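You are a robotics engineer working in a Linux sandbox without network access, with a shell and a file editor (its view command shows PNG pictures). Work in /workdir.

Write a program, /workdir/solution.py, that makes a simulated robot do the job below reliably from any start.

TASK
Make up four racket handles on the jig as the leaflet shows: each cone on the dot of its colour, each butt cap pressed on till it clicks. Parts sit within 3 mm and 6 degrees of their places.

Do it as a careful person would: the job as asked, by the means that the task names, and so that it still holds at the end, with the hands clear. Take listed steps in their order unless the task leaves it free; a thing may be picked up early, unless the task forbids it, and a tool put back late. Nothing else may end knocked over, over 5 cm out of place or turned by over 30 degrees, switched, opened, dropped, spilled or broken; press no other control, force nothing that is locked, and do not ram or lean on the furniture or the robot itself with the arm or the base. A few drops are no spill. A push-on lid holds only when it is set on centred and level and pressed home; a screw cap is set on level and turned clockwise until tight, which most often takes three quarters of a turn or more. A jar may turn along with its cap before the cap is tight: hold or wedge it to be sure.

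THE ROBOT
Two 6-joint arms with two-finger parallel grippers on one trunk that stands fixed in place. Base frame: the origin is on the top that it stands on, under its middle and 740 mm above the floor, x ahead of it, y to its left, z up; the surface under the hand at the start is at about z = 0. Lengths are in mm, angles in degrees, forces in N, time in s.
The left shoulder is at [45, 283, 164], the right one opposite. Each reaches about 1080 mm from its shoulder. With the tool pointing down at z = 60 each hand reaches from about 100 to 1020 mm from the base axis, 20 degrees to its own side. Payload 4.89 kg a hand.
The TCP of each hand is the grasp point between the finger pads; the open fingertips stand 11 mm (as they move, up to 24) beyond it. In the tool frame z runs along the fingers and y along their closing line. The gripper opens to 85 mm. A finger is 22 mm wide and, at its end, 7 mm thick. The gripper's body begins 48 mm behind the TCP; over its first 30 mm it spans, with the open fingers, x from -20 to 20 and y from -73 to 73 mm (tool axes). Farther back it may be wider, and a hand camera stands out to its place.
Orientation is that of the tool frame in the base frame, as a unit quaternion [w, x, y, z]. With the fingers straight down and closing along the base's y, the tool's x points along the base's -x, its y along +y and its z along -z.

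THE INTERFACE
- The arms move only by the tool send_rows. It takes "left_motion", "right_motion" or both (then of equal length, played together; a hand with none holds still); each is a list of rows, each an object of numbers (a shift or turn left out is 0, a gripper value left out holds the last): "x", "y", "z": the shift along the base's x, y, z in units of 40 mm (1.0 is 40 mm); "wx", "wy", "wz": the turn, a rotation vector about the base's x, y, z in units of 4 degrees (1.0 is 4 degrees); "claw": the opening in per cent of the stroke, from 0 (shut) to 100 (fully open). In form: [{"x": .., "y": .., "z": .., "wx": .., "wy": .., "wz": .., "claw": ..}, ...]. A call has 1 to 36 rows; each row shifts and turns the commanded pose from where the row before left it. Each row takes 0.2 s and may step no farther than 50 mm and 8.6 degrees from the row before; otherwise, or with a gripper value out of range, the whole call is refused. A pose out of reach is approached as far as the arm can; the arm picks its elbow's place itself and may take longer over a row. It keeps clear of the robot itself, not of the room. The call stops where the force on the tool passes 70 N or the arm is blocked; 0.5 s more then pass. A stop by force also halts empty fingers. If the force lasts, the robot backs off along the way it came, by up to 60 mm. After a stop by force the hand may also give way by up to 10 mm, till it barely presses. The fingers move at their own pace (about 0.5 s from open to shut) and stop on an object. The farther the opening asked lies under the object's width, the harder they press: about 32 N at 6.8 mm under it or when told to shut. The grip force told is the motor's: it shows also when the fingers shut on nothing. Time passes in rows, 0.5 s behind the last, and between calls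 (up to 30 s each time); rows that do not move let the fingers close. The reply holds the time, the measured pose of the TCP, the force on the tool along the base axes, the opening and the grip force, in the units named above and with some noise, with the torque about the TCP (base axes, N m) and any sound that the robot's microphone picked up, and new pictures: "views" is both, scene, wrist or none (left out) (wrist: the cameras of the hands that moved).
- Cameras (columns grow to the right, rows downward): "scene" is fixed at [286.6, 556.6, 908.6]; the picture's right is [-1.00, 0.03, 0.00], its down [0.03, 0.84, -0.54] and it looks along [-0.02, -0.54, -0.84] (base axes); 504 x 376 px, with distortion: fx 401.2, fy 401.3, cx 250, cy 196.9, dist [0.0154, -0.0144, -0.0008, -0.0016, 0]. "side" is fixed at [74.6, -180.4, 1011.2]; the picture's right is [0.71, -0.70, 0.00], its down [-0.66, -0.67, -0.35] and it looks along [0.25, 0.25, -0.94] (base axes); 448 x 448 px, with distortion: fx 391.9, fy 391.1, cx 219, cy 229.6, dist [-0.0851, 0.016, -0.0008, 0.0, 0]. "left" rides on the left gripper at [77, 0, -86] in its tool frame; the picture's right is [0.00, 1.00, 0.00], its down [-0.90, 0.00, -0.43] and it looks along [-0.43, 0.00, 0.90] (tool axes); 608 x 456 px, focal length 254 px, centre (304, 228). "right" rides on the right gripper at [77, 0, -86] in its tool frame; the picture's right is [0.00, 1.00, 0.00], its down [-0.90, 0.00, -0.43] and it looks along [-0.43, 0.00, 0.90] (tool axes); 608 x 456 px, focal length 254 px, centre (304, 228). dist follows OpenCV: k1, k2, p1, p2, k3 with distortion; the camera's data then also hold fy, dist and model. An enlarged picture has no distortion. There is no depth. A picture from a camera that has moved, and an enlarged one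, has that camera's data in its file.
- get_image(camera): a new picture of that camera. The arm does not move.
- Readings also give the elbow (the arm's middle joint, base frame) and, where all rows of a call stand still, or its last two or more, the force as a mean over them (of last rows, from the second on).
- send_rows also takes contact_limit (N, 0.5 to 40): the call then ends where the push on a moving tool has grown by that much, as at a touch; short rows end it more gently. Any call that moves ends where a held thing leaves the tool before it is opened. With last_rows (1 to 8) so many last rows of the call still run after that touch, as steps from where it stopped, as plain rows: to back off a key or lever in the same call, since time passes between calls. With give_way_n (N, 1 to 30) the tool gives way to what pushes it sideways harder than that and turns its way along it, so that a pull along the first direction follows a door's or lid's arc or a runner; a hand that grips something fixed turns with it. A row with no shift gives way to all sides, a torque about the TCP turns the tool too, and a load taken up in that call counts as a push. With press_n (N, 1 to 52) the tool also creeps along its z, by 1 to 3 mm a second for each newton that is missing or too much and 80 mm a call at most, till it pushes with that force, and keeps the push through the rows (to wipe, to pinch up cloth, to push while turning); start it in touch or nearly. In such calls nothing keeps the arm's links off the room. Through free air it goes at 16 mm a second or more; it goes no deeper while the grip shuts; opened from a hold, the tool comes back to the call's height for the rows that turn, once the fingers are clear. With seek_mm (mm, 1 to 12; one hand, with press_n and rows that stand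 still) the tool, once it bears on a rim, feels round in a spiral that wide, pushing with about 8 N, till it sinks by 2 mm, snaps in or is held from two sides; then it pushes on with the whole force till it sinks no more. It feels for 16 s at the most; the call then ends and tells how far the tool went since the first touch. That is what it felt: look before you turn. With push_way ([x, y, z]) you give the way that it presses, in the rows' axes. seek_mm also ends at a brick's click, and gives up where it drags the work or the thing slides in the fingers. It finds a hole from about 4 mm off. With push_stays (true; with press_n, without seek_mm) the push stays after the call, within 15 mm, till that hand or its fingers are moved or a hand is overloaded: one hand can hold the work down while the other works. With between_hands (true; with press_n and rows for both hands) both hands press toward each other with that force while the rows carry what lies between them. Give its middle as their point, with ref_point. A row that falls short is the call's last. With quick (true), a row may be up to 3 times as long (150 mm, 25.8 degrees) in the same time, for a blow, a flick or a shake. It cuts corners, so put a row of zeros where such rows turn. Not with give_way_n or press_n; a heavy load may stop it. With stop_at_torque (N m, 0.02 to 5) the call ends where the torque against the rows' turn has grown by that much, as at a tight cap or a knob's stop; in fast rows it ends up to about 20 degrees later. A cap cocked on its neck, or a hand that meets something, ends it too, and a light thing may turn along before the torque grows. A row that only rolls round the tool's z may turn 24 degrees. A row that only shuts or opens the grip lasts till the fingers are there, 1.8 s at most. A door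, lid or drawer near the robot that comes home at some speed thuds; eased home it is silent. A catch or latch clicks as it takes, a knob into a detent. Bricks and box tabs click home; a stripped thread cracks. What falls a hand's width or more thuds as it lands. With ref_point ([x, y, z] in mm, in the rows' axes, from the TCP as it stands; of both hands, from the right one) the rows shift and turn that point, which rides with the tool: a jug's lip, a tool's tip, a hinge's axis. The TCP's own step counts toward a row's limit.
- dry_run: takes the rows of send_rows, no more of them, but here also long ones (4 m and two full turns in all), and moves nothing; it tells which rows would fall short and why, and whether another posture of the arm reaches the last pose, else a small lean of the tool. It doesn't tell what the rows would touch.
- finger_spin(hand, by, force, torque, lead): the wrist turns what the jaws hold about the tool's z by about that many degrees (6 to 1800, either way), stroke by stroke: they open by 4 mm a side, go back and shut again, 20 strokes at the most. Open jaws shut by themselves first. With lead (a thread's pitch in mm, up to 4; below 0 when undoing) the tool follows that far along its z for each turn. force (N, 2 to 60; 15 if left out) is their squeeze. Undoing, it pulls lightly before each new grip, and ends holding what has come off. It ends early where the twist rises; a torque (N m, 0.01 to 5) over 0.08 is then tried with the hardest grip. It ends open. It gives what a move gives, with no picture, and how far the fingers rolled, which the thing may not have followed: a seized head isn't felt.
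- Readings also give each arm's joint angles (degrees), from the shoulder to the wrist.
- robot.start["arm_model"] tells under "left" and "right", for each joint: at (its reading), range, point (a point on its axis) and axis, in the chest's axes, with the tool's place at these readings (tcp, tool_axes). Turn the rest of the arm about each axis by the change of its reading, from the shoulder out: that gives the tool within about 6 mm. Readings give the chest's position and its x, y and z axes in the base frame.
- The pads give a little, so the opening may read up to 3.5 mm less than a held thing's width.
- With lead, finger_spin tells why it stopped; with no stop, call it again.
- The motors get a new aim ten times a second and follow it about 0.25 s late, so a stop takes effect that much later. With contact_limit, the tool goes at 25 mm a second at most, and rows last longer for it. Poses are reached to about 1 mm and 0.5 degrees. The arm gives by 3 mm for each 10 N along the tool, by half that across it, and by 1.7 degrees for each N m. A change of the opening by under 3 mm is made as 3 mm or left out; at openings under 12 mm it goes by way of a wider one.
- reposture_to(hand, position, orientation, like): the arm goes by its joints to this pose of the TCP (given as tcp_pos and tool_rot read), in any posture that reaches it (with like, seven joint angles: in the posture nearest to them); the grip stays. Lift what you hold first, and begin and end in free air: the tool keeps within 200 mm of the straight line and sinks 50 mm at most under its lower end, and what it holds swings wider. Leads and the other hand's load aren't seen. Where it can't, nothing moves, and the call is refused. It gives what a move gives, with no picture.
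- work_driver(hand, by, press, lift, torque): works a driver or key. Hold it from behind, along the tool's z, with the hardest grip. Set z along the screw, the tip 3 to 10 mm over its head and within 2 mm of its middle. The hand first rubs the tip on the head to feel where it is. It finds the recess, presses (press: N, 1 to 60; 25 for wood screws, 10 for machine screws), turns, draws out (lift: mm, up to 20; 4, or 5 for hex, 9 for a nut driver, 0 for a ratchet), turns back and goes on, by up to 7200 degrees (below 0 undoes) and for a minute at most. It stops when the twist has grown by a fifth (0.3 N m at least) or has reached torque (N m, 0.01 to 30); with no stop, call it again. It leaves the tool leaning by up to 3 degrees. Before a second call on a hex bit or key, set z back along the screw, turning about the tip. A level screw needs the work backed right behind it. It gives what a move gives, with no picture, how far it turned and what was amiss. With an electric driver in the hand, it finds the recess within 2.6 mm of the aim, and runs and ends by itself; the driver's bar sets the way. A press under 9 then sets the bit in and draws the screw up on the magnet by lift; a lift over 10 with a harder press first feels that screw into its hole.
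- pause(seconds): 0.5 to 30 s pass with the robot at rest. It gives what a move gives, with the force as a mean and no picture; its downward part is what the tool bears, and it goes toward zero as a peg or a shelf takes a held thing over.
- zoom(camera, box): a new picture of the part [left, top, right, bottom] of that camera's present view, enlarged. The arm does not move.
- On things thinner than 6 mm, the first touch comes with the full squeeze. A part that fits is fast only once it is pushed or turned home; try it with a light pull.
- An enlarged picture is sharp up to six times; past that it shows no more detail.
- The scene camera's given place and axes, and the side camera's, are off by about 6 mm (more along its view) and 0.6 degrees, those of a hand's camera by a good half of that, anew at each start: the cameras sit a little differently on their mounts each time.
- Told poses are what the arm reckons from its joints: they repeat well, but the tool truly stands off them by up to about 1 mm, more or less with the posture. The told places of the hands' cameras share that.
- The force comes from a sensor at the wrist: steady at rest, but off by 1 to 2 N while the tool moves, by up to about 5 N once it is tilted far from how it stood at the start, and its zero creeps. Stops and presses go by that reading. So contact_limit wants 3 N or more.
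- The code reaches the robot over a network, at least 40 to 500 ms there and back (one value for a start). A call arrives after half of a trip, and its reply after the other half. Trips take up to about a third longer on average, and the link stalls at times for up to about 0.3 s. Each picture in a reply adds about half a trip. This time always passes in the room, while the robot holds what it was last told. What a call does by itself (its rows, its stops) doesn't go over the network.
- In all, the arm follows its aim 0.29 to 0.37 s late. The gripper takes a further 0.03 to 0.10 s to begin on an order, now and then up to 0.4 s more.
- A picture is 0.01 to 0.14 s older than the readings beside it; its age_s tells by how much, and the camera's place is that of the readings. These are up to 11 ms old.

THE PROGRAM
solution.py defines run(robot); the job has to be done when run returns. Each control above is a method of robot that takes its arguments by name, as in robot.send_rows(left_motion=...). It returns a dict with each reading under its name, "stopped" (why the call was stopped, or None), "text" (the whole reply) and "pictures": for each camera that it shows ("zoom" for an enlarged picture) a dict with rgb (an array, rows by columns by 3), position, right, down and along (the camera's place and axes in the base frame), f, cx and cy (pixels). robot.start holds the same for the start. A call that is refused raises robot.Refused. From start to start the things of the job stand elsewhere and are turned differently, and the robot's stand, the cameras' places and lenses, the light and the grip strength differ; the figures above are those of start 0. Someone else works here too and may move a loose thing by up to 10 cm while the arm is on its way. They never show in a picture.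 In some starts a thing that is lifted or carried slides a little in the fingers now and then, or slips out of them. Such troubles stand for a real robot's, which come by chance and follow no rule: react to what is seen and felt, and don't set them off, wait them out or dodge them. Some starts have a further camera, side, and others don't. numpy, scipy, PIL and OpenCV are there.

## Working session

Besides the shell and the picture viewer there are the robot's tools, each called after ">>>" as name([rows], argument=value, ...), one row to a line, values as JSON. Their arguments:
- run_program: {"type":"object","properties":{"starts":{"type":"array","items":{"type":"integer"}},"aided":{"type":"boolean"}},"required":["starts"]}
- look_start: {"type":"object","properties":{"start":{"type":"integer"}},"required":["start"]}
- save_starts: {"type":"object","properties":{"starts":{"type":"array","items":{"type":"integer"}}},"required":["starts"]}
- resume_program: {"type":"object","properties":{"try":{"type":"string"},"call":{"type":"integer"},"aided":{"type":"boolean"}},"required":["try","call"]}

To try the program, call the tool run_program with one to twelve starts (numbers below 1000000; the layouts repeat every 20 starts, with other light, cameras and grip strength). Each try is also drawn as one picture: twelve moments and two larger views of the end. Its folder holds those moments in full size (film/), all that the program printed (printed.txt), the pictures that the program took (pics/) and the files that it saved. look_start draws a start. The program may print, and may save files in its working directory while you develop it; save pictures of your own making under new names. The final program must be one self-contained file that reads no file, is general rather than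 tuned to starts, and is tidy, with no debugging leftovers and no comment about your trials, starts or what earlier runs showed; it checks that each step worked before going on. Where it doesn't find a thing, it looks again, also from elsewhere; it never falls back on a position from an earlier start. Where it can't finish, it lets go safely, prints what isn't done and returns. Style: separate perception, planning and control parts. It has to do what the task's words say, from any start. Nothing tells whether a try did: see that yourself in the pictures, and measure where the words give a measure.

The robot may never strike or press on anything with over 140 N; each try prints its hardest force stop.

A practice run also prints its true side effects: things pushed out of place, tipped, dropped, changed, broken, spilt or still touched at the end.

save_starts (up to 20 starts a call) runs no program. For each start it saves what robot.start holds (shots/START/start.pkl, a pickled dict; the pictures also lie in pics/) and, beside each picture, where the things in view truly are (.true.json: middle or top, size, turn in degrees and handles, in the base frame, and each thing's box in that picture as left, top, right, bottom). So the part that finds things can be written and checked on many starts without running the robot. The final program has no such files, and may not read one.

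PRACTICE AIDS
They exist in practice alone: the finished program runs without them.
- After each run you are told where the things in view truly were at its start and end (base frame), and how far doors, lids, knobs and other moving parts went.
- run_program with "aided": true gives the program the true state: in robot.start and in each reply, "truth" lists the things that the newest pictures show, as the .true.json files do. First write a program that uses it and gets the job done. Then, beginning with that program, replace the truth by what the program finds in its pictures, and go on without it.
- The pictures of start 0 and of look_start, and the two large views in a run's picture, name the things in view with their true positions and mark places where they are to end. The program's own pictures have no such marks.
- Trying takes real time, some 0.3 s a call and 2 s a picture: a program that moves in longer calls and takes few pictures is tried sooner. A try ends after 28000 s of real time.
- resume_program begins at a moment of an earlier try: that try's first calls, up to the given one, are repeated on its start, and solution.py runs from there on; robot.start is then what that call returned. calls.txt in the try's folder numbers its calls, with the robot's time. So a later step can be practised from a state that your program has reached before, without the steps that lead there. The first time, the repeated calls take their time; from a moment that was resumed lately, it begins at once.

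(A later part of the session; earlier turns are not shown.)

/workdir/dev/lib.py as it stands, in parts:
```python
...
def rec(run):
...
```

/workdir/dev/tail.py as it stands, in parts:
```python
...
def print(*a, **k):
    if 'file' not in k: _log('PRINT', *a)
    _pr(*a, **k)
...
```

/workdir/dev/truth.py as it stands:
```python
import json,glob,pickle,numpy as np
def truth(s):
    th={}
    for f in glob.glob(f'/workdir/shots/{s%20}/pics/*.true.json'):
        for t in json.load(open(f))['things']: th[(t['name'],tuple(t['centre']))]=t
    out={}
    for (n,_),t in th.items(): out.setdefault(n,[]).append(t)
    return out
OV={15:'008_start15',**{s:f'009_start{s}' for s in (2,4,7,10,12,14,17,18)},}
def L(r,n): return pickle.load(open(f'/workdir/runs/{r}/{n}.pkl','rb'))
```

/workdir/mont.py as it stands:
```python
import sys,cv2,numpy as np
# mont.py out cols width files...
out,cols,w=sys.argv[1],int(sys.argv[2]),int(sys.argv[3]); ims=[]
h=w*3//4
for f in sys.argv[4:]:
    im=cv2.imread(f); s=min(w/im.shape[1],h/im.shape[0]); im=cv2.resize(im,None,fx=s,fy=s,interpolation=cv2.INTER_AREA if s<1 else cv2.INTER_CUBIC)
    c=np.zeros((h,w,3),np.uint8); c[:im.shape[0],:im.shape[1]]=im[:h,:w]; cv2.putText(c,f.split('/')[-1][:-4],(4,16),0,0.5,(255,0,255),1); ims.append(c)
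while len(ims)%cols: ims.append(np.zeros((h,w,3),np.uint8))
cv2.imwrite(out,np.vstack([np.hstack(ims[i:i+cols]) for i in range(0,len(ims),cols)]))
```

```bash
cd /workdir && cat runs/017_start39/log.txt | cut -c1-220 | head -120; ls runs/017_start39 | head -100; cat dev/tail.py
```

```text
[ 16   68s] survey True [ -60. -696.] [636. 654.] ['yellow', 'blue', 'red', 'green'] [('leaflet', array([414., -60.])), ('heap', array([ 267., -597.])), ('heap', array([270., 528.]))]
[ 16   68s]       jig [161.  -23.9  25.7] h89.9 t0.0 s0.98 ERR [  1.    1.1 -35.3] yaw -0.1 tilt 0
[ 16   68s]       cone board [ 249.9 -292.8    4. ] h0.1 t0.0 s0.91
[ 16   68s]       handle board [248.2 243.7   4. ] h0.7 t0.0 s0.93
[ 16   68s]       yellow cone [ 271.9 -285.6   32.6] h2.5 t1.1 s1.00 ERR [ 0.9  1.4 -0.4] yaw 3.5 tilt 0
[ 16   68s]       blue cone [ 341.1 -282.6   32.6] h3.6 t0.6 s0.99 ERR [ 1.1  1.4 -0.4] yaw -3.4 tilt 0
[ 16   68s]       red cone [ 237.1 -330.6   32.6] h-2.5 t0.6 s0.99 ERR [ 0.1  1.4 -0.4] yaw -2.5 tilt 0
[ 16   68s]       green cone [ 319.9 -221.1   32.6] h1.8 t0.2 s1.00 ERR [ 0.9  1.9 -0.4] yaw 2.8 tilt 0
[ 16   68s]       handle [287.4 214.   83. ] h-2.0 t1.1 s0.93 ERR [ 0.4  5.  -0. ] yaw -3.0 tilt 0
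[ 16   68s]       handle [206.7 212.2  83. ] h44.6 t0.6 s0.89 ERR [-0.3  5.2 -0. ] yaw -1.4 tilt 0
[ 16   68s]       handle [207.9 278.8  83. ] h-8.5 t0.9 s0.87 ERR [ 1.9 -0.2 -0. ] yaw -9.5 tilt 0
[ 16   68s]       handle [285.8 285.8  83. ] h-5.4 t0.4 s0.87 ERR [-0.2  4.8  0. ] yaw -6.4 tilt 0
[ 16   68s]       butt cap [ 140.3 -238.    15.5] h-0.6 t0.0 s1.00 ERR [-0.7  2.  -0.5] yaw 0.4 tilt 0
[ 16   68s]       butt cap [ 337.6 -377.5   12.5] h15.9 t20.9 s0.99 ERR [-0.4  1.5 -0.5] yaw -2.1 tilt 21
[ 16   68s]       butt cap [ 196.  -271.3   15.5] h18.1 t0.0 s0.97 ERR [-0.   1.7 -0.5] yaw 1.1 tilt 0
[ 16   68s]       butt cap [ 230.6 -208.4   11.8] h8.9 t17.8 s0.97 ERR [-0.4  2.6 -1.2] yaw 0.9 tilt 22
[ 31   99s] calibrate 5 [-0.53, -0.36, 3.91] [0.01, 0.01, 0.03]
[ 48  124s] calibrate 5 [-0.32, -1.07, -3.11] [-0.1, 0.03, 0.02]
[ 58  158s] survey True [ -60. -696.] [636. 648.] ['yellow', 'blue', 'red', 'green'] [('leaflet', array([414., -63.])), ('heap', array([270., 528.])), ('heap', array([ 267., -600.]))]
[ 58  158s]       jig [160.1 -24.6  25.8] h89.8 t0.0 s0.99 ERR [  0.1   0.4 -35.2] yaw -0.2 tilt 0
[ 58  158s]       cone board [ 250.7 -292.5    4. ] h0.0 t0.0 s0.91
[ 58  158s]       handle board [247.8 243.3   4. ] h0.9 t0.0 s0.93
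[ 58  158s]       yellow cone [ 272.4 -285.5   32.6] h-3.9 t1.3 s1.00 ERR [ 1.4  1.5 -0.4] yaw -2.9 tilt 0
[ 58  158s]       blue cone [ 341.2 -282.3   32.6] h-3.8 t0.3 s1.00 ERR [ 1.2  1.7 -0.4] yaw -10.8 tilt 0
[ 58  158s]       red cone [ 236.3 -332.3   32.6] h-2.5 t0.7 s1.00 ERR [-0.7 -0.3 -0.4] yaw -2.5 tilt 0
[ 58  158s]       green cone [ 320.  -221.2   32.6] h0.7 t0.2 s1.00 ERR [ 1.   1.8 -0.4] yaw 1.7 tilt 0
[ 58  158s]       handle [207.1 207.3  83. ] h1.5 t0.1 s0.93 ERR [ 0.1  0.3 -0. ] yaw 0.5 tilt 0
[ 58  158s]       handle [288.  211.8  83. ] h41.0 t1.3 s0.92 ERR [ 1.   2.8 -0. ] yaw -5.0 tilt 0
[ 58  158s]       handle [287.4 279.5  83. ] h24.7 t0.7 s0.87 ERR [ 1.4 -1.5 -0. ] yaw -21.3 tilt 0
[ 58  158s]       handle [207.2 278.8  83. ] h-7.7 t0.7 s0.77 ERR [ 1.2 -0.2 -0. ] yaw -8.7 tilt 0
[ 58  158s]       butt cap [ 141.5 -237.9   15.5] h-1.2 t0.0 s1.00 ERR [ 0.5  2.1 -0.5] yaw -0.2 tilt 0
[ 58  158s]       butt cap [ 337.7 -376.8   12.5] h15.9 t21.1 s0.99 ERR [-0.3  2.2 -0.5] yaw -2.1 tilt 21
[ 58  158s]       butt cap [ 196.8 -271.1   15.5] h19.2 t0.0 s0.98 ERR [ 0.8  1.9 -0.5] yaw 2.2 tilt 0
[ 58  158s]       butt cap [ 231.2 -208.7   11.9] h6.6 t18.7 s0.97 ERR [ 0.2  2.3 -1.1] yaw -1.4 tilt 22
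[ 58  158s] == cone 2
[ 62  175s]   plan left c2.2 g0 open40 lean1 pick0.9 [ 236.2 -332.    65.3]
[ 63  176s]     track True butt cap [ 141.5 -239.7   19.9] h0.4 t18.3 s0.76 ERR [0.5 0.3 3.9] yaw 1.4 tilt 0 moved [ 0.  -1.8  4.4]
[ 64  178s]   examine red cone [ 237.9 -331.8   32.6] h1.2 t0.0 s1.00 ERR [ 0.9  0.2 -0.4] yaw 1.2 tilt 0
[ 66  181s]   plan left c1.6 g0 open40 lean0 pick0.9 [ 237.9 -331.8   65.3]
[ 75  199s]   held red cone [159.9  10.3 174.1] h45.2 t0.5 s1.00 ERR [-0.1  0.3  0.1] yaw 1.2 tilt 0 moved [ 0.3 -0.4 -0.8] [-0.  -0.4 -0. ]
[ 76  201s]   lower from [161.2   9.9 129.3] t0.2
[ 79  211s]      left {'contact_limit': 8} [161.0, 10.2, 82.7] F [-1.0, -0.6, 0.7] w 26.0 stopped in row 7 (left hand): the force on the tool changed by as much []
[ 79  211s]   lower True [161.    9.5  26.2] F [-1.0, -0.6, 0.7]
[ 83  217s]   seated red cone [160.4   9.5  52.5] h89.9 t0.1 s0.65 ERR [ 0.4 -0.5  1.5] yaw 0.9 tilt 0 off [-0.3 -0.7  1.9]
[ 83  217s] == cone 1
[ 85  220s]   plan left c2.2 g0 open40 lean0 pick0.9 [ 341.1 -282.1   65.3]
[ 87  221s]   examine blue cone [ 340.8 -283.7   32.6] h-12.0 t0.0 s0.99 ERR [ 0.8  0.3 -0.4] yaw -19.0 tilt 0
[ 89  223s]   plan left c1.5 g0 open40 lean0 pick0.9 [ 340.8 -283.7   65.3]
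[ 97  239s]   held blue cone [161.5 -60.1 174.4] h90.2 t0.9 s0.93 ERR [ 0.5 -0.1  0.4] yaw -3.8 tilt 0 moved [ 0.6 -0.6 -0.6] [ 0.3 -0.7 -0. ]
[ 98  240s]   lower from [161.1 -59.8 128.6] t0.3
[101  253s]      left {'contact_limit': 8} [160.6, -59.6, 82.9] F [-0.9, -0.2, 0.8] w 25.6 stopped in row 9 (left hand): the force on the tool changed by as much []
[101  253s]   lower True [160.9 -60.4  26.2] F [-0.9, -0.2, 0.8]
[105  259s]   seated blue cone [160.7 -60.6  52.2] h87.9 t0.1 s0.51 ERR [ 0.7 -0.6  1.2] yaw -6.1 tilt 0 off [-0.1 -0.6  1.6]
[105  259s] == cone 3
[107  262s]   plan left c1.9 g0 open40 lean0 pick0.9 [ 320.  -222.4   65.3]
[109  264s]   examine green cone [ 319.9 -222.5   32.6] h4.5 t0.0 s0.99 ERR [ 0.9  0.5 -0.4] yaw 5.5 tilt 0
[111  266s]   plan left c1.6 g0 open40 lean0 pick0.9 [ 319.9 -222.5   65.3]
[116  276s] PRINT Trouble: the fingers have missed the green cone
[128  301s] survey True [ -60. -696.] [636. 648.] ['yellow', 'blue', 'red', 'green'] [('leaflet', array([414., -63.])), ('heap', array([270., 528.])), ('heap', array([ 267., -600.]))]
[128  301s]       jig [160.4 -22.7  25.8] h90.0 t0.0 s0.94 ERR [  0.4   2.3 -35.2] yaw 0.0 tilt 0
[128  301s]       cone board [ 250.6 -292.5    4. ] h-0.0 t0.0 s0.96
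[128  301s]       handle board [247.8 243.6   4. ] h0.8 t0.0 s0.94
[128  301s]       yellow cone [ 272.5 -285.7   32.6] h-2.8 t1.8 s1.00 ERR [ 1.5  1.3 -0.4] yaw -1.8 tilt 0
[128  301s]       green cone [ 326.9 -289.5   18.4] h108.8 t79.7 s1.00 ERR [-0.1  1.5  0.4] yaw -3.2 tilt 80
[128  301s]       handle [288.  211.7  83. ] h42.0 t1.2 s0.92 ERR [ 1.   2.7 -0. ] yaw -4.0 tilt 0
[128  301s]       handle [207.2 207.1  83. ] h46.3 t0.2 s0.89 ERR [ 0.2  0.1 -0. ] yaw 0.3 tilt 0
[128  301s]       handle [207.  278.8  83. ] h-7.7 t0.7 s0.87 ERR [ 1.  -0.2 -0. ] yaw -8.7 tilt 0
[128  301s]       handle [286.1 283.   83. ] h-1.8 t0.5 s0.85 ERR [0.1 2.  0. ] yaw -2.8 tilt 0
[128  301s]       butt cap [ 141.5 -237.9   15.5] h-1.0 t0.0 s1.00 ERR [ 0.5  2.1 -0.5] yaw -0.0 tilt 0
[128  301s]       butt cap [ 337.7 -376.8   12.5] h16.1 t20.8 s0.99 ERR [-0.3  2.2 -0.5] yaw -1.9 tilt 21
[128  301s]       butt cap [ 196.8 -271.    15.5] h18.1 t0.0 s0.97 ERR [ 0.8  2.  -0.5] yaw 1.1 tilt 0
[128  301s]       butt cap [ 231.2 -208.6   11.9] h6.7 t18.7 s0.96 ERR [ 0.2  2.4 -1.1] yaw -1.3 tilt 22
[128  301s] == cone 0
[132  317s]   plan left c2.1 g0 open40 lean2 pick0.9 [ 271.8 -284.9   65.3]
[134  319s]   examine yellow cone [ 271.9 -286.7   32.6] h-2.1 t0.0 s1.00 ERR [ 0.9  0.3 -0.4] yaw -1.1 tilt 0
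[136  321s]   plan left c1.4 g0 open40 lean0 pick0.9 [ 271.9 -286.7   65.3]
[143  337s]     track True jig [161.1 -24.7  25.8] h89.8 t0.0 s0.98 ERR [  1.1   0.3 -35.2] yaw -0.2 tilt 0 moved [ 0.7 -1.9  0. ]
[144  338s]   held yellow cone [ 160.6 -126.   173.9] h-45.4 t1.4 s1.00 ERR [0.6 1.  0.9] yaw -0.4 tilt 1 moved [ 1.8  0.6 -0.7] [-0.3 -1.1 -0. ]
[146  342s]   lower from [ 160.7 -129.3  129.2] t0.2
[149  356s]      left {'contact_limit': 8} [161.8, -131.4, 83.7] F [-0.3, -0.2, 0.9] w 25.2 stopped in row 7 (left hand): the force on the tool changed by as much []
[149  356s]   lower True [ 160.6 -129.6   27.1] F [-0.3, -0.2, 0.9]
[153  364s]   seated yellow cone [ 160.3 -128.8   52.3] h86.4 t0.1 s0.58 ERR [0.3 1.2 1.3] yaw -4.6 tilt 0 off [-0.4  0.9  1.7]
[153  364s] == cone 3
[153  368s]   plan None
[158  377s]   examine green cone [ 327.8 -291.    18.8] h115.5 t78.5 s1.00 ERR [ 0.8 -0.   0.8] yaw 3.5 tilt 80
[158  381s]   plan None
[158  385s]   plan None
[162  394s]   examine green cone [ 327.7 -291.2   18.7] h119.9 t78.5 s1.00 ERR [ 0.7 -0.2  0.7] yaw 7.9 tilt 80
[162  401s]   plan None
[170  445s]   plan right c21.5 g1.2 open40 lean58 pick10.8 [ 323.2 -292.3   39.2]
[172  447s]   examine green cone [ 328.2 -290.9   17.6] h127.9 t79.1 s1.00 ERR [ 1.2  0.1 -0.4] yaw 15.9 tilt 80
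[172  460s]   plan None
[172  460s] PRINT Trouble: the green cone cannot be reached
[184  496s] survey True [ -60. -696.] [636. 648.] ['yellow', 'blue', 'red', 'green'] [('leaflet', array([414., -63.])), ('heap', array([270., 528.])), ('heap', array([ 267., -600.]))]
[184  496s]       jig [160.4 -22.6  25.8] h90.0 t0.0 s0.92 ERR [  0.4   2.4 -35.2] yaw 0.0 tilt 0
[184  496s]       cone board [ 250.8 -292.5    4. ] h0.0 t0.0 s0.96
[184  496s]       handle board [247.9 243.7   4. ] h0.8 t0.0 s0.94
[184  496s]       green cone [ 326.9 -289.3   18.4] h109.0 t79.8 s1.00 ERR [-0.1  1.7  0.4] yaw -3.0 tilt 80
[184  496s]       handle [287.7 211.8  83. ] h39.0 t0.8 s0.92 ERR [ 0.7  2.8 -0. ] yaw -7.0 tilt 0
[184  496s]       handle [207.6 210.3  83. ] h42.4 t1.0 s0.91 ERR [ 0.6  3.3 -0. ] yaw -3.6 tilt 0
[184  496s]       handle [286.7 284.2  83. ] h1.1 t1.3 s0.89 ERR [ 0.7  3.2 -0. ] yaw 0.1 tilt 0
[184  496s]       handle [207.2 278.6  83. ] h-7.9 t0.8 s0.85 ERR [ 1.2 -0.4 -0. ] yaw -8.9 tilt 0
[184  496s]       butt cap [ 141.8 -237.9   15.5] h39.6 t0.0 s1.00 ERR [ 0.8  2.1 -0.5] yaw -4.4 tilt 0
[184  496s]       butt cap [ 337.8 -376.8   12.5] h16.6 t20.7 s0.99 ERR [-0.2  2.2 -0.5] yaw -1.4 tilt 21
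[184  496s]       butt cap [ 196.8 -271.    15.5] h16.1 t0.0 s0.97 ERR [ 0.8  2.  -0.5] yaw -0.9 tilt 0
[184  496s]       butt cap [ 231.3 -208.6   11.8] h6.0 t18.6 s0.96 ERR [ 0.3  2.4 -1.2] yaw -2.0 tilt 22
[184  496s] == cone 3
[184  500s]   plan None
[189  512s]   examine green cone [ 327.5 -290.    18.9] h113.4 t77.7 s1.00 ERR [0.5 1.  0.9] yaw 1.4 tilt 80
[189  517s]   plan None
[189  521s]   plan None
[193  529s]   examine green cone [ 327.5 -289.9   18.8] h114.5 t77.9 s1.00 ERR [0.5 1.1 0.8] yaw 2.5 tilt 80
[193  533s]   plan None
[193  544s]   plan None
[197  555s]   examine green cone [ 327.5 -290.2   18.8] h119.8 t77.8 s1.00 ERR [0.5 0.8 0.8] yaw 7.8 tilt 80
[197  566s]   plan None
[197  566s] PRINT Trouble: the green cone cannot be reached
[208  592s] survey True [ -60. -696.] [636. 648.] ['yellow', 'blue', 'red', 'green'] [('leaflet', array([414., -63.])), ('heap', array([270., 528.])), ('heap', array([ 267., -600.]))]
[208  592s]       jig [160.6 -22.3  25.8] h90.0 t0.0 s0.92 ERR [  0.6   2.7 -35.2] yaw 0.0 tilt 0
[208  592s]       cone board [ 250.8 -292.2    4. ] h-0.0 t0.0 s0.96
calls.txt
cases.pkl
film
film.png
log.txt
o016_survey.jpg
o058_survey.jpg
o064_examine.jpg
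o075_held.jpg
o083_seated.jpg
o087_examine.jpg
o097_held.jpg
o105_seated.jpg
o109_examine.jpg
o128_survey.jpg
o134_examine.jpg
o144_held.jpg
o153_seated.jpg
o158_examine.jpg
o162_examine.jpg
o172_examine.jpg
o184_survey.jpg
o189_examine.jpg
o193_examine.jpg
o197_examine.jpg
o208_survey.jpg
o213_examine.jpg
o217_examine.jpg
o221_examine.jpg
o232_survey.jpg
o238_examine.jpg
o249_held.jpg
o257_seated.jpg
o261_examine.jpg
o272_held.jpg
o281_seated.jpg
o285_examine.jpg
o296_held.jpg
o304_seated.jpg
o315_survey.jpg
o321_examine.jpg
o332_held.jpg
o332_seated.jpg
o339_seated.jpg
o344_seated.jpg
o357_examine.jpg
o369_held.jpg
o369_seated.jpg
o376_seated.jpg
o381_seated.jpg
o394_examine.jpg
o398_examine.jpg
o402_examine.jpg
o412_held.jpg
o412_seated.jpg
o419_seated.jpg
o425_seated.jpg
pics
printed.txt
rec.pkl
solution.py


# ---- development only ----
import pickle as _pk, time as _tm, traceback as _tb
np.set_printoptions(precision=1, suppress=True, linewidth=200)
_S = dict(n=0, truth=[], t0=_tm.time(), rec=[], save=True, rgb=None)
_NAMES = {'cone': 'handle cone', 'handle': 'wooden handle', 'butt cap': 'butt cap', 'jig': 'handle jig'}
def _log(*a):
    with open('log.txt', 'a') as f: print(f"[{_S['n']:3d} {_tm.time() - _S['t0']:4.0f}s]", *a, file=f)
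def _err(th, pose=None):
    c = [k for k in _S['truth'] if k['name'] == _NAMES.get(th.shape.name, th.shape.name)]
    if pose is not None: th = replace(th, pose=pose)
    if not c: return ''
    k = min(c, key=lambda k: length(th.centre[:2] - k['centre'][:2]) + abs(th.centre[2] - k['centre'][2]) * .3)
    return f" ERR {th.centre - k['centre']} yaw {(heading(th.pose) - k['yaw'] + 22.5) % 45 - 22.5:.1f} tilt {k['tilt']}"
def _d(th, pose=None):
    t = th if pose is None else replace(th, pose=pose)
    return f"{th.label} {t.centre} h{heading(t.pose):.1f} t{t.tilt:.1f} s{th.score:.2f}" + _err(t)
def _draw(view, things, name):
    if not _S['save']: return
    im = np.ascontiguousarray(view.rgb[..., ::-1]).copy()
    for t in things:
        pl = inverse(view.eye) @ t.pose
        for u in view.pixels(carry(pl, outline(view, t.shape, pl, 60)[0])) - .5:
            if np.abs(u).max() < 1e4: cv2.circle(im, tuple((u * 16).round().astype(int)), 14, (255, 0, 255), -1, cv2.LINE_AA, 4)
    cv2.imwrite(f"o{_S['n']:03d}_{name}.jpg", im)
_vi = View.__init__
def _vinit(self, picture, *a, **k):
    _vi(self, picture, *a, **k); self.rgb = picture['rgb']; self.n = _S['n']; self.whole = a[2] if len(a) > 2 else None
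def _plain(x):
    if isinstance(x, View): return ('View', x.n, x.whole and x.whole.n, x.camera.mount, x.camera.balance, _plain(x.masks))
    if isinstance(x, Thing): return ('Thing', x.shape.name, x.pose, x.colour, x.score, id(x), [(p.corners, p.cylinder) for p in x.shape.pieces] if x.shape.name in ('rod', 'gripper', 'heap') else None)
    if isinstance(x, Bench): return ('Bench', {k: _plain(v) for k, v in vars(x).items() if k != 'seated'}, [(s.name, k) for s, k in x.seated])
    if isinstance(x, list): return [_plain(y) for y in x]
    if isinstance(x, Camera): return ('Camera',)
    if callable(x): return ('fn', x.__name__)
    return x
def _case(name, a):
    if _S['save']:
        with open('cases.pkl', 'ab') as f: _pk.dump((name, _S['n'], _plain(list(a)), _S['truth']), f)
View.__init__ = _vinit
_call = Link.call
def _c(self, control, **a):
    r = _call(self, control, **a); _S['n'] += 1
    if r.get('truth'): _S['truth'] = r['truth']['things'] if isinstance(r['truth'], dict) else r['truth']
    if _S['save']:
        rr = dict(r); rr['pictures'] = {k: {**p, 'rgb': cv2.imencode('.png', p['rgb'])[1]} for k, p in (r.get('pictures') or {}).items()}
        with open('rec.pkl', 'ab') as f: _pk.dump((control, a, rr), f)
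    heard = [l for l in r['text'].splitlines() if not l.startswith(('time', 'left', 'right', 'chest', 'stopped', 'truth', 'head pan'))]
    if control == 'send_rows':
        h = 'left' if 'left_motion' in a else 'right'; o = {k: v for k, v in a.items() if 'motion' not in k}
        if r['stopped'] or heard or 'press_n' in o:
            _log('    ', h, o, r[h + '_tcp_pos'], 'F', r[h + '_ft_force'], 'w', r[h + '_width'], (r['stopped'] or '')[:70], [x[:150] for x in heard])
    if control == 'dry_run' and 'every row is in reach' not in r['text']: _log('  DRY', r['text'][:400])
    return r
Link.call = _c
def _wrap(name, after):
    f = globals()[name]
    def g(*a, **k):
        _case(name, a)
        try: r = f(*a, **k)
        except Trouble as e:
            _log('  ', name, 'TROUBLE', e)
            if isinstance(a[0], View): _draw(a[0], [], name + '_bad')
            raise
        after(r, *a, **k); return r
    globals()[name] = g
def _a_survey(r, views, b):
    _log('survey', r, b.low, b.high, b.dots, [(c.shape.name, c.pose[:2, 3]) for c in b.clutter])
    for t in [b.jig] + b.boards + b.loose if b.jig else []: _log('     ', _d(t))
    if b.jig: _draw(views[1], [b.jig] + b.boards + b.loose, 'survey')
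_wrap('survey', _a_survey)
_wrap('measure_room', lambda *a: None)
_wrap('calibrate', lambda r, c, v, j: _log('calibrate', len(v), np.round(c.mount[:3, 3], 2).tolist(), np.round(difference(np.eye(4), c.mount)[1], 2).tolist()))
_wrap('examine', lambda r, v, p, b: (_log('  examine', _d(p)), _draw(v, [p], 'examine')))
_wrap('find_held', lambda r, v, l, t: (_log('  held', _d(r, t @ r.pose), 'moved', *difference(l.pose @ shift(z=l.shape.top), r.pose @ shift(z=l.shape.top))), _draw(v, [replace(r, pose=t @ r.pose)], 'held')))
_wrap('find_seated', lambda r, v, s, o: (_log('  seated', _d(r), 'off', r.centre - s.centre), _draw(v, [r], 'seated')))
_tr = track
def track(view, thing, *a):
    _case('track', (view, thing) + a); c = thing.centre; r = _tr(view, thing, *a)
    if not r or length(thing.centre - c) > 4 or thing.shape is JIG and length(thing.centre - c) > .7: _log('    track', r, _d(thing), 'moved', thing.centre - c)
    return r
def _wm(cls, name, before=None, after=None):
    f = getattr(cls, name)
    def g(self, *a, **k):
        if before: before(self, *a, **k)
        r = f(self, *a, **k)
        if after: after(self, r, *a, **k)
        return r
    setattr(cls, name, g)
_wm(Job, 'finish_station', lambda j, s, k: _log('==', s.name, k))
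_wm(Job, 'approach', None, lambda j, p, *a: _log('  plan', p and f'{p.side} c{p.cost:.1f} g{p.grasp.cost} open{p.grasp.opening} lean{lean(-p.pick.tool[:3, 2]):.0f} pick{p.pick.cost:.1f} {p.pick.tool[:3, 3]}'))
_wm(Job, 'lower', lambda j, seek: _log('  lower from', j.hand.held.pose[:3, 3], f't{j.hand.held.tilt:.1f}'), lambda j, r, seek: _log('  lower', r, j.hand.held.pose[:3, 3], 'F', j.link.readings[j.hand.side + '_ft_force']))
_wm(Planner, 'route', None, lambda p, r, side, g, *a: r is None and _log('  NOROUTE', side, g[:3, 3]))
_pr = print
def print(*a, **k):
    if 'file' not in k: _log('PRINT', *a)
    _pr(*a, **k)
_run = run
def run(robot):
    if _S['save']:
        with open('rec.pkl', 'wb') as f: _pk.dump(('start', {}, {k: v for k, v in robot.start.items() if k != 'pictures'}), f)
    try: _run(robot)
    except Exception:
        _log(_tb.format_exc()); raise
```

View /workdir/runs/017_start39/film.png

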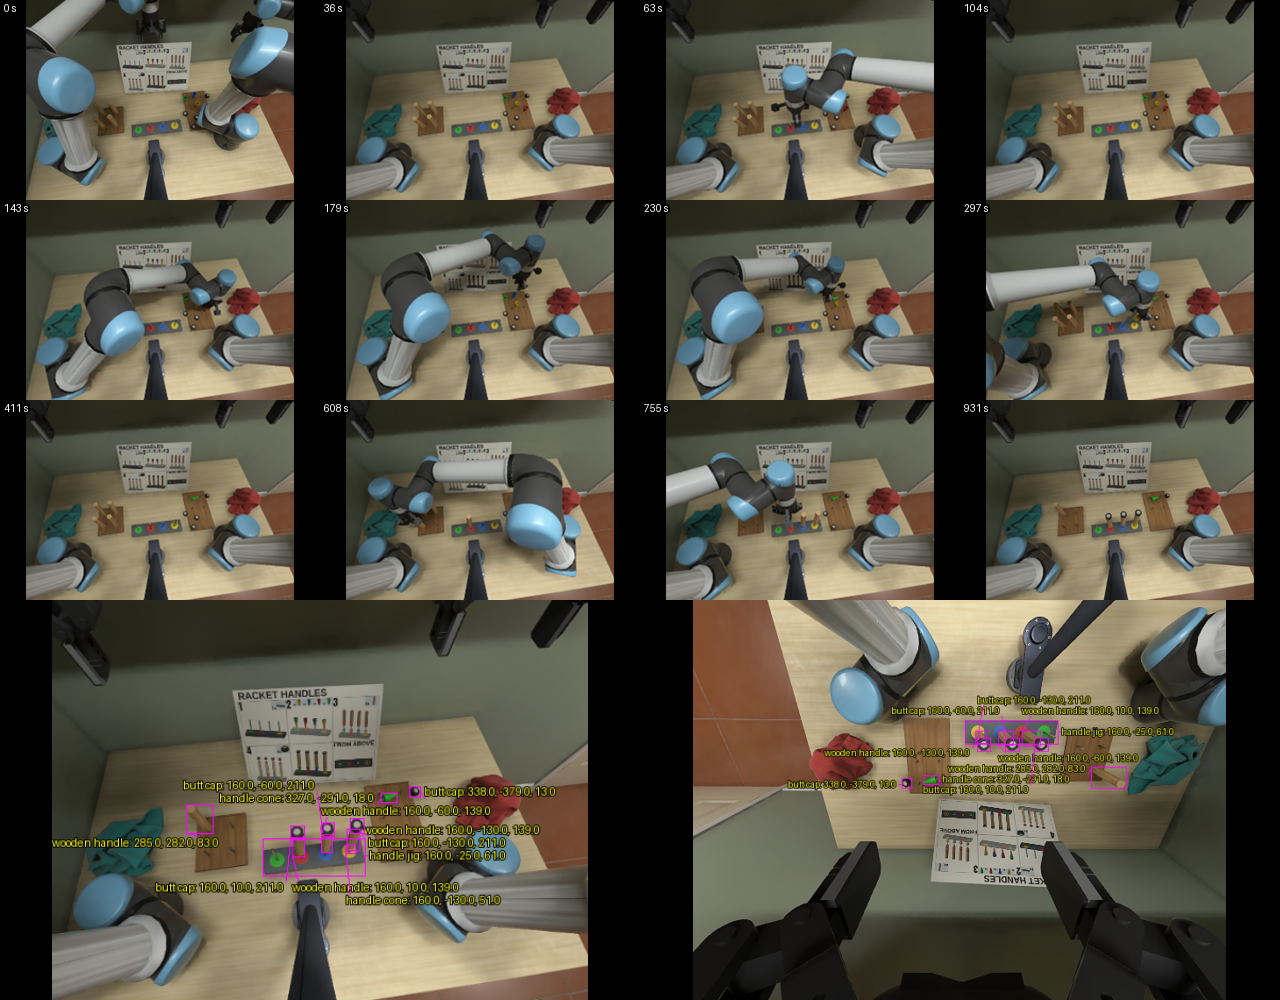

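```bash
cd /workdir && cat src/c_planning.py
```

```text
# ======================================================================================
# Planning: grasps, ways in and out of the work, and routes between them
# ======================================================================================

STANDOFF = 90.0        # the empty hand looks at a part from this far back
HOVER = 8.0            # a part is lined up this far over where it goes on
WORK_GAP = 3.0         # the least room that the hand needs at the work
TRAVEL_GAP = 22.0      # ... and the room that it keeps on its way
HEADROOM, SHELF_DEPTH = 645.0, 260.0   # the shelf over the back of the bench
DETOURS = 120          # places by way of which a route may go
STEEPEST = 58          # degrees that the tool may lean
POSTURE_SCALE = np.array([500, 400, 400, 250, 250, 90])   # mm of travel for each radian


class Arm:
    """Kinematics of one arm with its elbow up.

    A posture is (bearing, rise of the upper arm, bend of the elbow, pitch, sway, roll) in radians.
    """

    def __init__(self, model, chest):
        base, shoulder, _, elbow, wrist, hub, flange = np.array(model["point"]) + chest
        across, last = np.array(model["axis"])[[1, 6]]
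        centre = flange + (hub - flange) @ last * last
        self.shoulder = np.array([base[0], base[1], shoulder[2]])
        self.offset = (centre - base) @ across
        self.upper, self.fore = (length(np.cross(link, across))
                                 for link in (elbow - shoulder, wrist - elbow))
        self.wrist, self.hand = length(centre - hub), length(model["tcp"] + chest - centre)
        self.column = rod(self.shoulder * (1, 1, 0), self.shoulder, 68)

    @staticmethod
    def plane(bearing):
        cos, sin = np.cos(bearing), np.sin(bearing)
        return np.stack([cos, sin, 0 * cos], -1), np.stack([-sin, cos, 0 * cos], -1)

    def posture(self, poses):
        """The postures for tool poses, and which of them the arm can take with some to spare."""
        x, z = poses[..., :3, 0], poses[..., :3, 2]
        centre = poses[..., :3, 3] - self.hand * z - self.shoulder
        radius = np.maximum(length(centre[..., :2]), abs(self.offset))
        bearing = np.arctan2(centre[..., 1], centre[..., 0]) - np.arcsin(self.offset / radius)
        ahead, across = self.plane(bearing)
        link = np.cross(z, across)
        link /= length(link)[..., None] + 1e-9
        wrist = centre - self.wrist * link
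        out, up = np.sum(wrist * ahead, -1), wrist[..., 2]
        bend = np.arccos(np.clip((out ** 2 + up ** 2 - self.upper ** 2 - self.fore ** 2)
                                 / (2 * self.upper * self.fore), -1, 1))
        rise = np.arctan2(up, out) + np.arctan2(self.fore * np.sin(bend),
                                                self.upper + self.fore * np.cos(bend))
        pitch = np.arctan2(link[..., 2], np.sum(link * ahead, -1))
        sway = np.arcsin(np.clip(np.sum(z * across, -1), -1, 1))
        roll = np.arctan2(np.sum(x * np.cross(link, z), -1), -np.sum(x * link, -1))
        fine = ((radius > abs(self.offset) + 25) & (bend > np.radians(22)) & (bend < np.radians(156))
                & (np.abs(roll) < np.radians(166)))
        return np.stack([bearing, rise, bend, pitch, sway, roll], -1), fine

    def chain(self, postures):
        """The tool poses of postures, and the arm's links as (start, end, radius)."""
        bearing, rise, bend, pitch, sway, roll = np.moveaxis(postures, -1, 0)
        ahead, across = self.plane(bearing)

        def raised(angle):
            return np.cos(angle)[..., None] * ahead + np.sin(angle)[..., None] * (0, 0, 1)

        inward = np.sign(self.offset) * across
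        shoulder = self.shoulder + 0 * ahead
        elbow = shoulder + self.upper * raised(rise)
        wrist = elbow + self.fore * raised(rise - bend)
        link = raised(pitch)
        hub = wrist + self.offset * across
        centre = hub + self.wrist * link
        z = np.cos(sway)[..., None] * raised(pitch - np.pi / 2) + np.sin(sway)[..., None] * across
        x = np.sin(roll)[..., None] * np.cross(link, z) - np.cos(roll)[..., None] * link
        poses = np.zeros(bearing.shape + (4, 4))
        poses[..., :3, :] = np.stack([x, np.cross(z, x), z, centre + self.hand * z], -1)
        poses[..., 3, 3] = 1
        return poses, [(shoulder, shoulder + 138 * inward, 72),
                       (shoulder + 138 * inward, elbow + 138 * inward, 84),
                       (elbow + 138 * inward, elbow + 7 * inward, 72),
                       (elbow + 7 * inward, wrist + 7 * inward, 56),
                       (wrist - 10 * inward, hub, 50),
                       (hub - 15 * link, centre, 50),
                       (centre - 15 * z, centre + (self.hand - 112) * z, 46)]

    def body(self, pose, thickest=np.inf):
        """The arm as things, with its tool at a pose."""
        links = self.chain(self.posture(pose)[0])[1]
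        return [self.column] + [rod(start, end, min(radius, thickest)) for start, end, radius in links]


def link_distance(points, start, end, radius):
    """How far each set of points is from the capsule that goes with it."""
    points, axis = points - start[:, None], (end - start)[:, None]
    share = np.clip(np.sum(points * axis, -1) / np.sum(axis * axis, -1), 0, 1)
    return length(points - share[..., None] * axis) - radius


@lru_cache(maxsize=None)
def skin(shape):
    return np.vstack([piece.skin(6 if piece in shape.body else 14) for piece in shape.pieces])


@dataclass(eq=False)
class Grasp:
    held: np.ndarray     # the part's pose in the tool frame
    opening: int         # of the fingers as they come and go
    cost: float


@lru_cache(maxsize=None)
def grasps(shape):
    """Grasps across two flats, pitched about the closing line and more or less deep."""
    below_top, deepest = {CONE: (8, 8), HANDLE: (18, 16), CAP: (7.5, 2.5)}[shape]
    tip = fingertip(shape.width)
    pads = [(0, deepest, 0), (0, min(deepest, 4) - 1, 0.8)]
    pads += [(side * 6, depth, cost) for side in (-1, 1)
             for depth, cost in ((min(deepest, 6), 0.5), (1, 1.2))]
    return [Grasp(shift(aside, 0, tip - depth) @ DOWN @ turn(y=pitch) @ shift(z=below_top - shape.top),
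                  round(shape.width + spare), cost + spare_cost)
            for pitch, (aside, depth, cost), (spare, spare_cost)
            in product(range(-180, 180, 15), pads, ((15, 0), (10, 1.5)))]


def lean_cost(tools):
    degrees = lean(-tools[..., :3, 2])
    return np.where(degrees > STEEPEST, np.inf, 0.8 * (degrees / 15) ** 1.5)


@dataclass(eq=False)
class Target:
    """The poses that a part may have at the work, and the way of the full hand from there:

    straight up by `rise`, then along the tool's z by `back`.
    """
    poses: np.ndarray
    rise: float = 0.0
    back: float = 0.0


@dataclass(eq=False)
class Access:
    """A way to the work: the part's pose there, the tool's pose, and what it costs."""
    part: np.ndarray
    tool: np.ndarray
    posture: np.ndarray
    cost: float


@dataclass(eq=False)
class Plan:
    side: str
    part: Thing
    grasp: Grasp
    pick: Access
    cost: float


class Planner:
    def __init__(self, bench, arms, tool_pose):
        self.bench, self.arms, self.tool_pose = bench, arms, tool_pose
        self.parks = {side: shift(127, 188 * sign, 680) @ DOWN for side, sign in SIDES.items()}
        self.parked = {side: arms[side].body(pose) + [Thing(gripper(85), pose)]
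                       for side, pose in self.parks.items()}

    def present(self, side):
        return self.arms[side].posture(self.tool_pose(side))[0]

    def stations(self):
        """The stations in the order of the work: a handle near a shoulder is in that arm's way."""
        def clearance(station):
            top = self.bench.seat(CAP, station).centre
            return min(length(top - arm.shoulder) for arm in self.arms.values())
        return sorted(range(len(STATIONS)), key=clearance, reverse=True)

    def gaps(self, side, postures, opening, load=None, slack=0.0):
        """For each posture the room between the arm and each obstacle; the other arm is parked.

        The arm's links, though not its hand, are taken as thinner by the `slack`.
        """
        arm = self.arms[side]
        tools, links = arm.chain(postures)
        carried = skin(gripper(opening))
        if load is not None:
            carried = np.vstack([carried, carry(load.pose, skin(load.shape)[::2])])
        hand = carry(tools, carried)
        balls, radii = [], []
        for start, end, radius in links:
            for share in np.linspace(0, 1, int(length(end - start).max() / 35) + 2):
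                balls.append(start + share * (end - start))
                radii.append(radius - slack)
        points = np.concatenate([hand, np.stack(balls, 1)], 1)
        radii = np.concatenate([np.zeros(len(carried)), radii])
        x, y, z = np.moveaxis(points, -1, 0)
        (_, right), (wall, left) = self.bench.low, self.bench.high
        room = (z, wall - x, left - y, y - right, np.maximum(wall - SHELF_DEPTH - x, HEADROOM - z))
        columns = [(gap - radii).min(1) for gap in room] + [arm.column.distance(hand).min(1)]
        columns += [link_distance(hand, *links[i]).min(1) for i in (1, 3)]
        low = points.min(0) - radii[:, None] - TRAVEL_GAP
        high = points.max(0) + radii[:, None] + TRAVEL_GAP
        others = [thing for name in SIDES if name != side for thing in self.parked[name]]
        for thing in self.bench.things() + others:
            for piece in thing.shape.pieces:
                corners = carry(thing.pose, piece.corners)
                near = ((high > corners.min(0)) & (low < corners.max(0))).all(1)
                local = (points[:, near] - thing.pose[:3, 3]) @ thing.pose[:3, :3]
                columns.append((piece.distance(local) - radii[near]).min(1, initial=TRAVEL_GAP))
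        return np.minimum(np.stack(columns, 1), TRAVEL_GAP)

    def accesses(self, side, target, held, opening):
        """The ways to have the tool at a target; the empty hand comes or goes along the tool's z."""
        tools = target.poses @ inverse(held)
        costs = lean_cost(tools)
        parts, tools, costs = (array[np.isfinite(costs)] for array in (target.poses, tools, costs))
        steps = [(up, 0) for up in np.linspace(0, target.rise, 5)] + [(target.rise, target.back)]
        steps += [(0, STANDOFF * share) for share in (0.15, 0.35, 0.65, 1)]
        tracks = np.stack([shift(z=up) @ tools @ shift(z=-off) for up, off in steps], 1)
        postures, fine = self.arms[side].posture(tracks)
        found = []
        for i in np.flatnonzero(fine.all(1)):
            gaps = self.gaps(side, postures[i], opening).min(0)
            if gaps.min() >= WORK_GAP:
                bends = np.degrees(postures[i, :, 2])
                strain = max(45 - bends.min(), 0) / 15 + max(bends.max() - 148, 0) / 8
                crowding = 3 * np.sum(np.maximum(1 - gaps / 16, 0) ** 2)
                found.append(Access(parts[i], tools[i], postures[i, 0], costs[i] + strain + crowding))
        return found

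    @staticmethod
    def travel_cost(start, end):
        return length((end - start) * POSTURE_SCALE) / 700

    def by_effort(self, side, accesses):
        """Accesses in the order of their cost with the way there."""
        here = self.present(side)
        return sorted(accesses, key=lambda access: access.cost + self.travel_cost(here, access.posture))

    def lift(self, part):
        """How far a part has to rise to be free of pegs, pins and the parts beside it."""
        lowest = carry(part.pose, part.shape.corners)[:, 2].min()
        on_jig = self.bench.ground(part.centre) == JIG_TOP
        return max((PIN_TOP + 25 if on_jig else 68 if part.shape is HANDLE else 85) - lowest, 30)

    def plans(self, parts, target, sides):
        """Yields the ways, cheapest first, to take one of the parts so that it can go to a target.

        `sides` gives the hands that may do it, each with what it costs to use it.
        """
        waiting = []
        for part, grasp in product(parts, grasps(parts[0].shape)):
            to_tool = inverse(grasp.held)
            least = lean_cost(part.variants() @ to_tool).min() + lean_cost(target.poses @ to_tool).min()
            if np.isfinite(least):
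                waiting += [(least + grasp.cost + cost, side, part, grasp) for side, cost in sides.items()]
        ready, places = [], {}
        for least, side, part, grasp in sorted(waiting, key=lambda entry: entry[0]):
            while ready and ready[0].cost < least + 3.5:
                yield ready.pop(0)
            picks = self.accesses(side, Target(part.variants(), self.lift(part)), grasp.held, grasp.opening)
            if picks and (side, grasp) not in places:
                places[side, grasp] = self.accesses(side, target, grasp.held, grasp.opening)
            for pick in picks if places.get((side, grasp)) else []:
                onward = min(place.cost + self.travel_cost(pick.posture, place.posture) / 2
                             for place in places[side, grasp])
                there = self.travel_cost(self.present(side), pick.posture)
                ready.append(Plan(side, part, grasp, pick,
                                  sides[side] + grasp.cost + there + pick.cost + onward))
            ready.sort(key=lambda plan: plan.cost)
        yield from ready

    @staticmethod
    def seating(seat):
        """The target for a part that goes on the jig; from its end the camera sees where it goes."""
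        rise = MOUTH[seat.shape] - SEAT[seat.shape] + HOVER
        return Target(seat.variants(), rise, 55 if seat.shape is CAP else 20)

    def resting(self, part, tilt, near):
        """A target on the free top, within both arms' reach, to put a part down at a tilt."""
        spots = grid((180, -360), (self.bench.high[0] - 150, 360), 30).reshape(-1, 3)
        room = np.min([thing.distance(spots + (0, 0, 10)) for thing in self.bench.things()], axis=0)
        reach = np.min([length((spots - arm.shoulder)[:, :2]) for arm in self.arms.values()], axis=0)
        needed = 45 + part.shape.top / 2 * (tilt > 0)
        costs = length(spots - near) + 20 * np.maximum(needed - room, 0) + 3 * np.maximum(340 - reach, 0)
        spot = shift(*spots[costs.argmin()])
        return Target(np.concatenate([replace(part, pose=spot @ pose).variants()
                                      for pose in attitudes(part.shape, tilt)[::3]]), 60)

    def viewpoints(self, side, point, distance):
        """The ways to have the open hand point at something from a distance."""
        target = Target(np.array([shift(*point) @ turn(z=angle) for angle in range(0, 360, 30)]))
        return [access for pitch in (0, -20, 20)
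                for access in self.accesses(side, target, shift(z=distance) @ DOWN @ turn(y=pitch), 85)]

    def presses(self, side, cap):
        """The ways to have the shut fingers' lowest edge just over the middle of a cap."""
        return [access for pitch in (0, -15, 15, -30, 30) for access in self.accesses(
            side, Target(cap.variants()),
            shift(-11 * np.sign(pitch), 0, fingertip(0)) @ DOWN @ turn(y=pitch) @ shift(z=-CAP.top - HOVER), 0)]

    @staticmethod
    def between(start, end, step):
        count = int(length((end - start) * POSTURE_SCALE) / step) + 2
        return np.linspace(start, end, count)

    def route(self, side, goal, opening, load=None):
        """The legs, each a run of tool poses, that take a hand to a goal clear of everything."""
        arm = self.arms[side]
        ends = np.array([self.present(side), arm.posture(goal)[0]])
        tools = arm.chain(ends)[0]
        random = np.random.default_rng(0)
        detours = arm.chain(ends[0] + random.random((DETOURS, 1)) * (ends[1] - ends[0]))[0]
        detours[:, :2, 3] += random.uniform(-150, 150, (DETOURS, 2))
        detours[:, 2, 3] = random.uniform(tools[:, 2, 3].min() - 20, tools[:, 2, 3].max() + 170, DETOURS)
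        above = [shift(z=up) @ pose for pose in tools for up in (30, 70, 120, 180)]
        postures, fine = arm.posture(np.concatenate([above, detours]))
        for slack in (0, TRAVEL_GAP - WORK_GAP):
            path = self.shortest_path(np.vstack([ends, postures[fine]]),
                                      partial(self.gaps, side, opening=opening, load=load, slack=slack))
            if path is not None:
                return [arm.chain(self.between(start, end, 4))[0] for start, end in zip(path, path[1:])]
        return None

    def shortest_path(self, nodes, gaps_of):
        """Postures that lead from the first node to the second and nowhere get closer to a thing."""
        gaps = gaps_of(nodes)
        free = (gaps >= np.minimum(gaps[0], gaps[1]) - 1).all(1)
        nodes, gaps = nodes[free], gaps[free]
        costs = length((nodes[:, None] - nodes) * POSTURE_SCALE) + 40
        clear = set()
        for _ in range(400):
            before = dijkstra(costs, indices=0, return_predecessors=True)[1]
            if before[1] < 0:
                break
            path = [1]
            while path[0] != 0:
                path.insert(0, before[path[0]])
            legs = list(zip(path, path[1:]))
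            for a, b in (leg for leg in legs if leg not in clear):
                passing = gaps_of(self.between(nodes[a], nodes[b], 12))
                if (passing < np.minimum(gaps[a], gaps[b]) - 2).any():
                    costs[a, b] = costs[b, a] = 0
                    break
                clear.add((a, b))
            else:
                return nodes[path]
        return None
```

```bash
cd /workdir && cat dev/lib.py | head -60; cat > dev/q1.py <<'E'
from lib import *
R=rec('017_start39')
for n in range(107,119):
    c,a,r=R[n]
    tr=r.get('truth'); 
    tr=tr['things'] if isinstance(tr,dict) else tr
    cones=[(k['centre'],k['tilt']) for k in (tr or []) if k['name']=='handle cone' and k['centre'][1]<-150]
    print(n,c,{k:(v if 'motion' not in k else len(v)) for k,v in a.items()},r.get('time'),r.get('left_tcp_pos'),r.get('left_ft_force'),r.get('left_width'),r.get('stopped'),cones)
    print('   ',[l for l in r['text'].splitlines() if not l.startswith(('time','left','right','chest','truth'))][:3])
E
python dev/q1.py | cut -c1-400; python mont.py v/a.png 3 500 runs/017_start39/o109_examine.jpg runs/017_start39/o158_examine.jpg runs/017_start39/o172_examine.jpg runs/017_start39/o162_examine.jpg runs/017_start39/o189_examine.jpg runs/017_start39/o128_survey.jpg
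```

```text
import sys,glob,pickle,time
sys.path.insert(0,'/workdir/dev')
from truth import *
exec(compile(''.join(open(f).read() for f in sorted(glob.glob('/workdir/src/*.py'))),'/workdir/src_all.py','exec'))
open('/workdir/src_all.py','w').write(''.join(open(f).read() for f in sorted(glob.glob('/workdir/src/*.py'))))
np.set_printoptions(precision=2,suppress=True,linewidth=170)
def toolpose(r,h):
    q=r[h+'_tool_rot']; T=shift(*r[h+'_tcp_pos']); T[:3,:3]=Rotation.from_quat([q[1],q[2],q[3],q[0]]).as_matrix(); return T
def draw(rgb,view,things,area=None,k=1):
    im=cv2.resize(np.ascontiguousarray(rgb[...,::-1]),None,fx=k,fy=k,interpolation=cv2.INTER_CUBIC)
    if area is not None:
        m=cv2.resize(area,None,fx=k,fy=k)<.5; im[m]=im[m]*.6+(70,0,40)
    for t in things:
        pl=inverse(view.eye)@t.pose; p,n=outline(view,t.shape,pl,70)
        for u in view.pixels(carry(pl,p))*k-.5:
            if np.abs(u).max()<1e4: cv2.circle(im,tuple((u*16).round().astype(int)),12,(255,0,255),-1,cv2.LINE_AA,4)
        u=view.project(t.centre)*k
        if np.abs(u).max()<1e4: cv2.putText(im,f'{t.score:.2f}',tuple(u.astype(int)),0,.4,(255,255,0),1)
    return im
_recs={}
def rec(run):
    if run not in _recs:
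        out=[]
        with open(glob.glob(f'/workdir/runs/{run}*/rec.pkl')[0],'rb') as f:
            while True:
                try: out.append(pickle.load(f))
                except EOFError: break
        _recs.clear(); _recs[run]=out
    return _recs[run]
def P(run,n):
    p=dict(next(iter(rec(run)[n][2]['pictures'].values()))); p['rgb']=cv2.imdecode(p['rgb'],1); return p
_SH={s.name:s for s in (CONE,HANDLE,CAP,JIG,DOTS,TRAY,RACK,LEAFLET,POST)}
def cases(run,name=None,n=None):
    with open(glob.glob(f'/workdir/runs/{run}*/cases.pkl')[0],'rb') as f:
        while True:
            try: c=pickle.load(f)
            except EOFError: return
            if name in (None,c[0]) and n in (None,c[1]):
                ids={}
                def un(x):
                    if isinstance(x,list): return [un(y) for y in x]
                    if not isinstance(x,tuple) or not isinstance(x[0],str): return x
                    if x[0]=='View':
                        cam=ids.setdefault(x[4].tobytes(),Camera()); cam.mount,cam.balance=x[3],x[4]; m=un(x[5])
                        p=P(run,x[1]); v=View(p,cam,m,x[2] and View(P(run,x[2]),cam,m)); v.rgb=p['rgb']; v.n=x[1]; return v
                    if x[0]=='Thing':
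                        if x[5] not in ids: ids[x[5]]=Thing(Shape(x[1],[Piece(*p) for p in x[6]]) if x[6] else _SH[x[1]],x[2],x[3],x[4])
                        return ids[x[5]]
                    if x[0]=='Bench':
                        b=Bench(); vars(b).update({k:un(v) for k,v in x[1].items()}); b.seated={(_SH[s],k) for s,k in x[2]}; return b
                    return x
                yield c[0],c[1],un(c[2]),c[3]
107 send_rows {'left_motion': 9} 217.2 [320.8, -221.6, 155.2] [-1.3, -0.4, -0.3] 40.5 None [([319.0, -223.0, 33.0], 0), ([271.0, -287.0, 33.0], 0)]
    ['head pan, tilt: [-7.2, 63.5]']
108 get_image {'camera': 'left'} None None None None None [([319.0, -223.0, 33.0], 0), ([271.0, -287.0, 33.0], 0)]
    ['taken']
109 zoom {'camera': 'left', 'box': [254, 170, 358, 248]} None None None None None [([319.0, -223.0, 33.0], 0), ([271.0, -287.0, 33.0], 0)]
    ['5.85 times; it has an f, cx and cy of its own']
110 dry_run {'left_motion': 1} None None None None None [([319.0, -223.0, 33.0], 0), ([271.0, -287.0, 33.0], 0)]
    ['every row is in reach']
111 send_rows {'left_motion': 3} 220.3 [319.8, -222.8, 155.2] [-0.7, -0.3, 0.0] 40.5 None [([319.0, -223.0, 33.0], 0), ([271.0, -287.0, 33.0], 0)]
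    ['head pan, tilt: [-7.2, 63.5]']
112 send_rows {'left_motion': 3} 221.8 [319.9, -222.8, 155.2] [-0.9, -0.3, -0.2] 40.5 None [([319.0, -223.0, 33.0], 0), ([271.0, -287.0, 33.0], 0)]
    ['head pan, tilt: [-7.2, 63.5]']
113 send_rows {'left_motion': 19, 'contact_limit': 7.0} 226.5 [319.9, -222.3, 65.2] [-1.0, -0.8, 0.5] 40.5 None [([327.0, -291.0, 18.0], 80), ([271.0, -287.0, 33.0], 0)]
    ['head pan, tilt: [-7.2, 63.5]']
114 send_rows {'left_motion': 3} 228.2 [320.0, -222.3, 65.2] [-1.1, -0.6, 0.5] 0.0 None [([327.0, -291.0, 18.0], 80), ([271.0, -287.0, 33.0], 0)]
    ['head pan, tilt: [-7.2, 63.5]']
115 send_rows {'left_motion': 2} 229.9 [320.0, -222.3, 65.2] [-1.0, -0.9, 0.2] 40.0 None [([327.0, -291.0, 18.0], 80), ([271.0, -287.0, 33.0], 0)]
    ['head pan, tilt: [-7.2, 63.5]']
116 send_rows {'left_motion': 19, 'contact_limit': 10} 234.5 [319.9, -222.3, 155.1] [-0.8, -0.6, -0.8] 40.0 None [([327.0, -291.0, 18.0], 80), ([271.0, -287.0, 33.0], 0)]
    ['head pan, tilt: [-7.2, 63.5]']
117 dry_run {'left_motion': 9} None None None None None [([327.0, -291.0, 18.0], 80), ([271.0, -287.0, 33.0], 0)]
    ['every row is in reach']
118 send_rows {'left_motion': 9} 239.0 [205.9, -104.3, 324.8] [-0.5, -1.0, -0.1] 40.0 None [([327.0, -291.0, 18.0], 80), ([271.0, -287.0, 33.0], 0)]
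    ['head pan, tilt: [-7.2, 63.5]']
```

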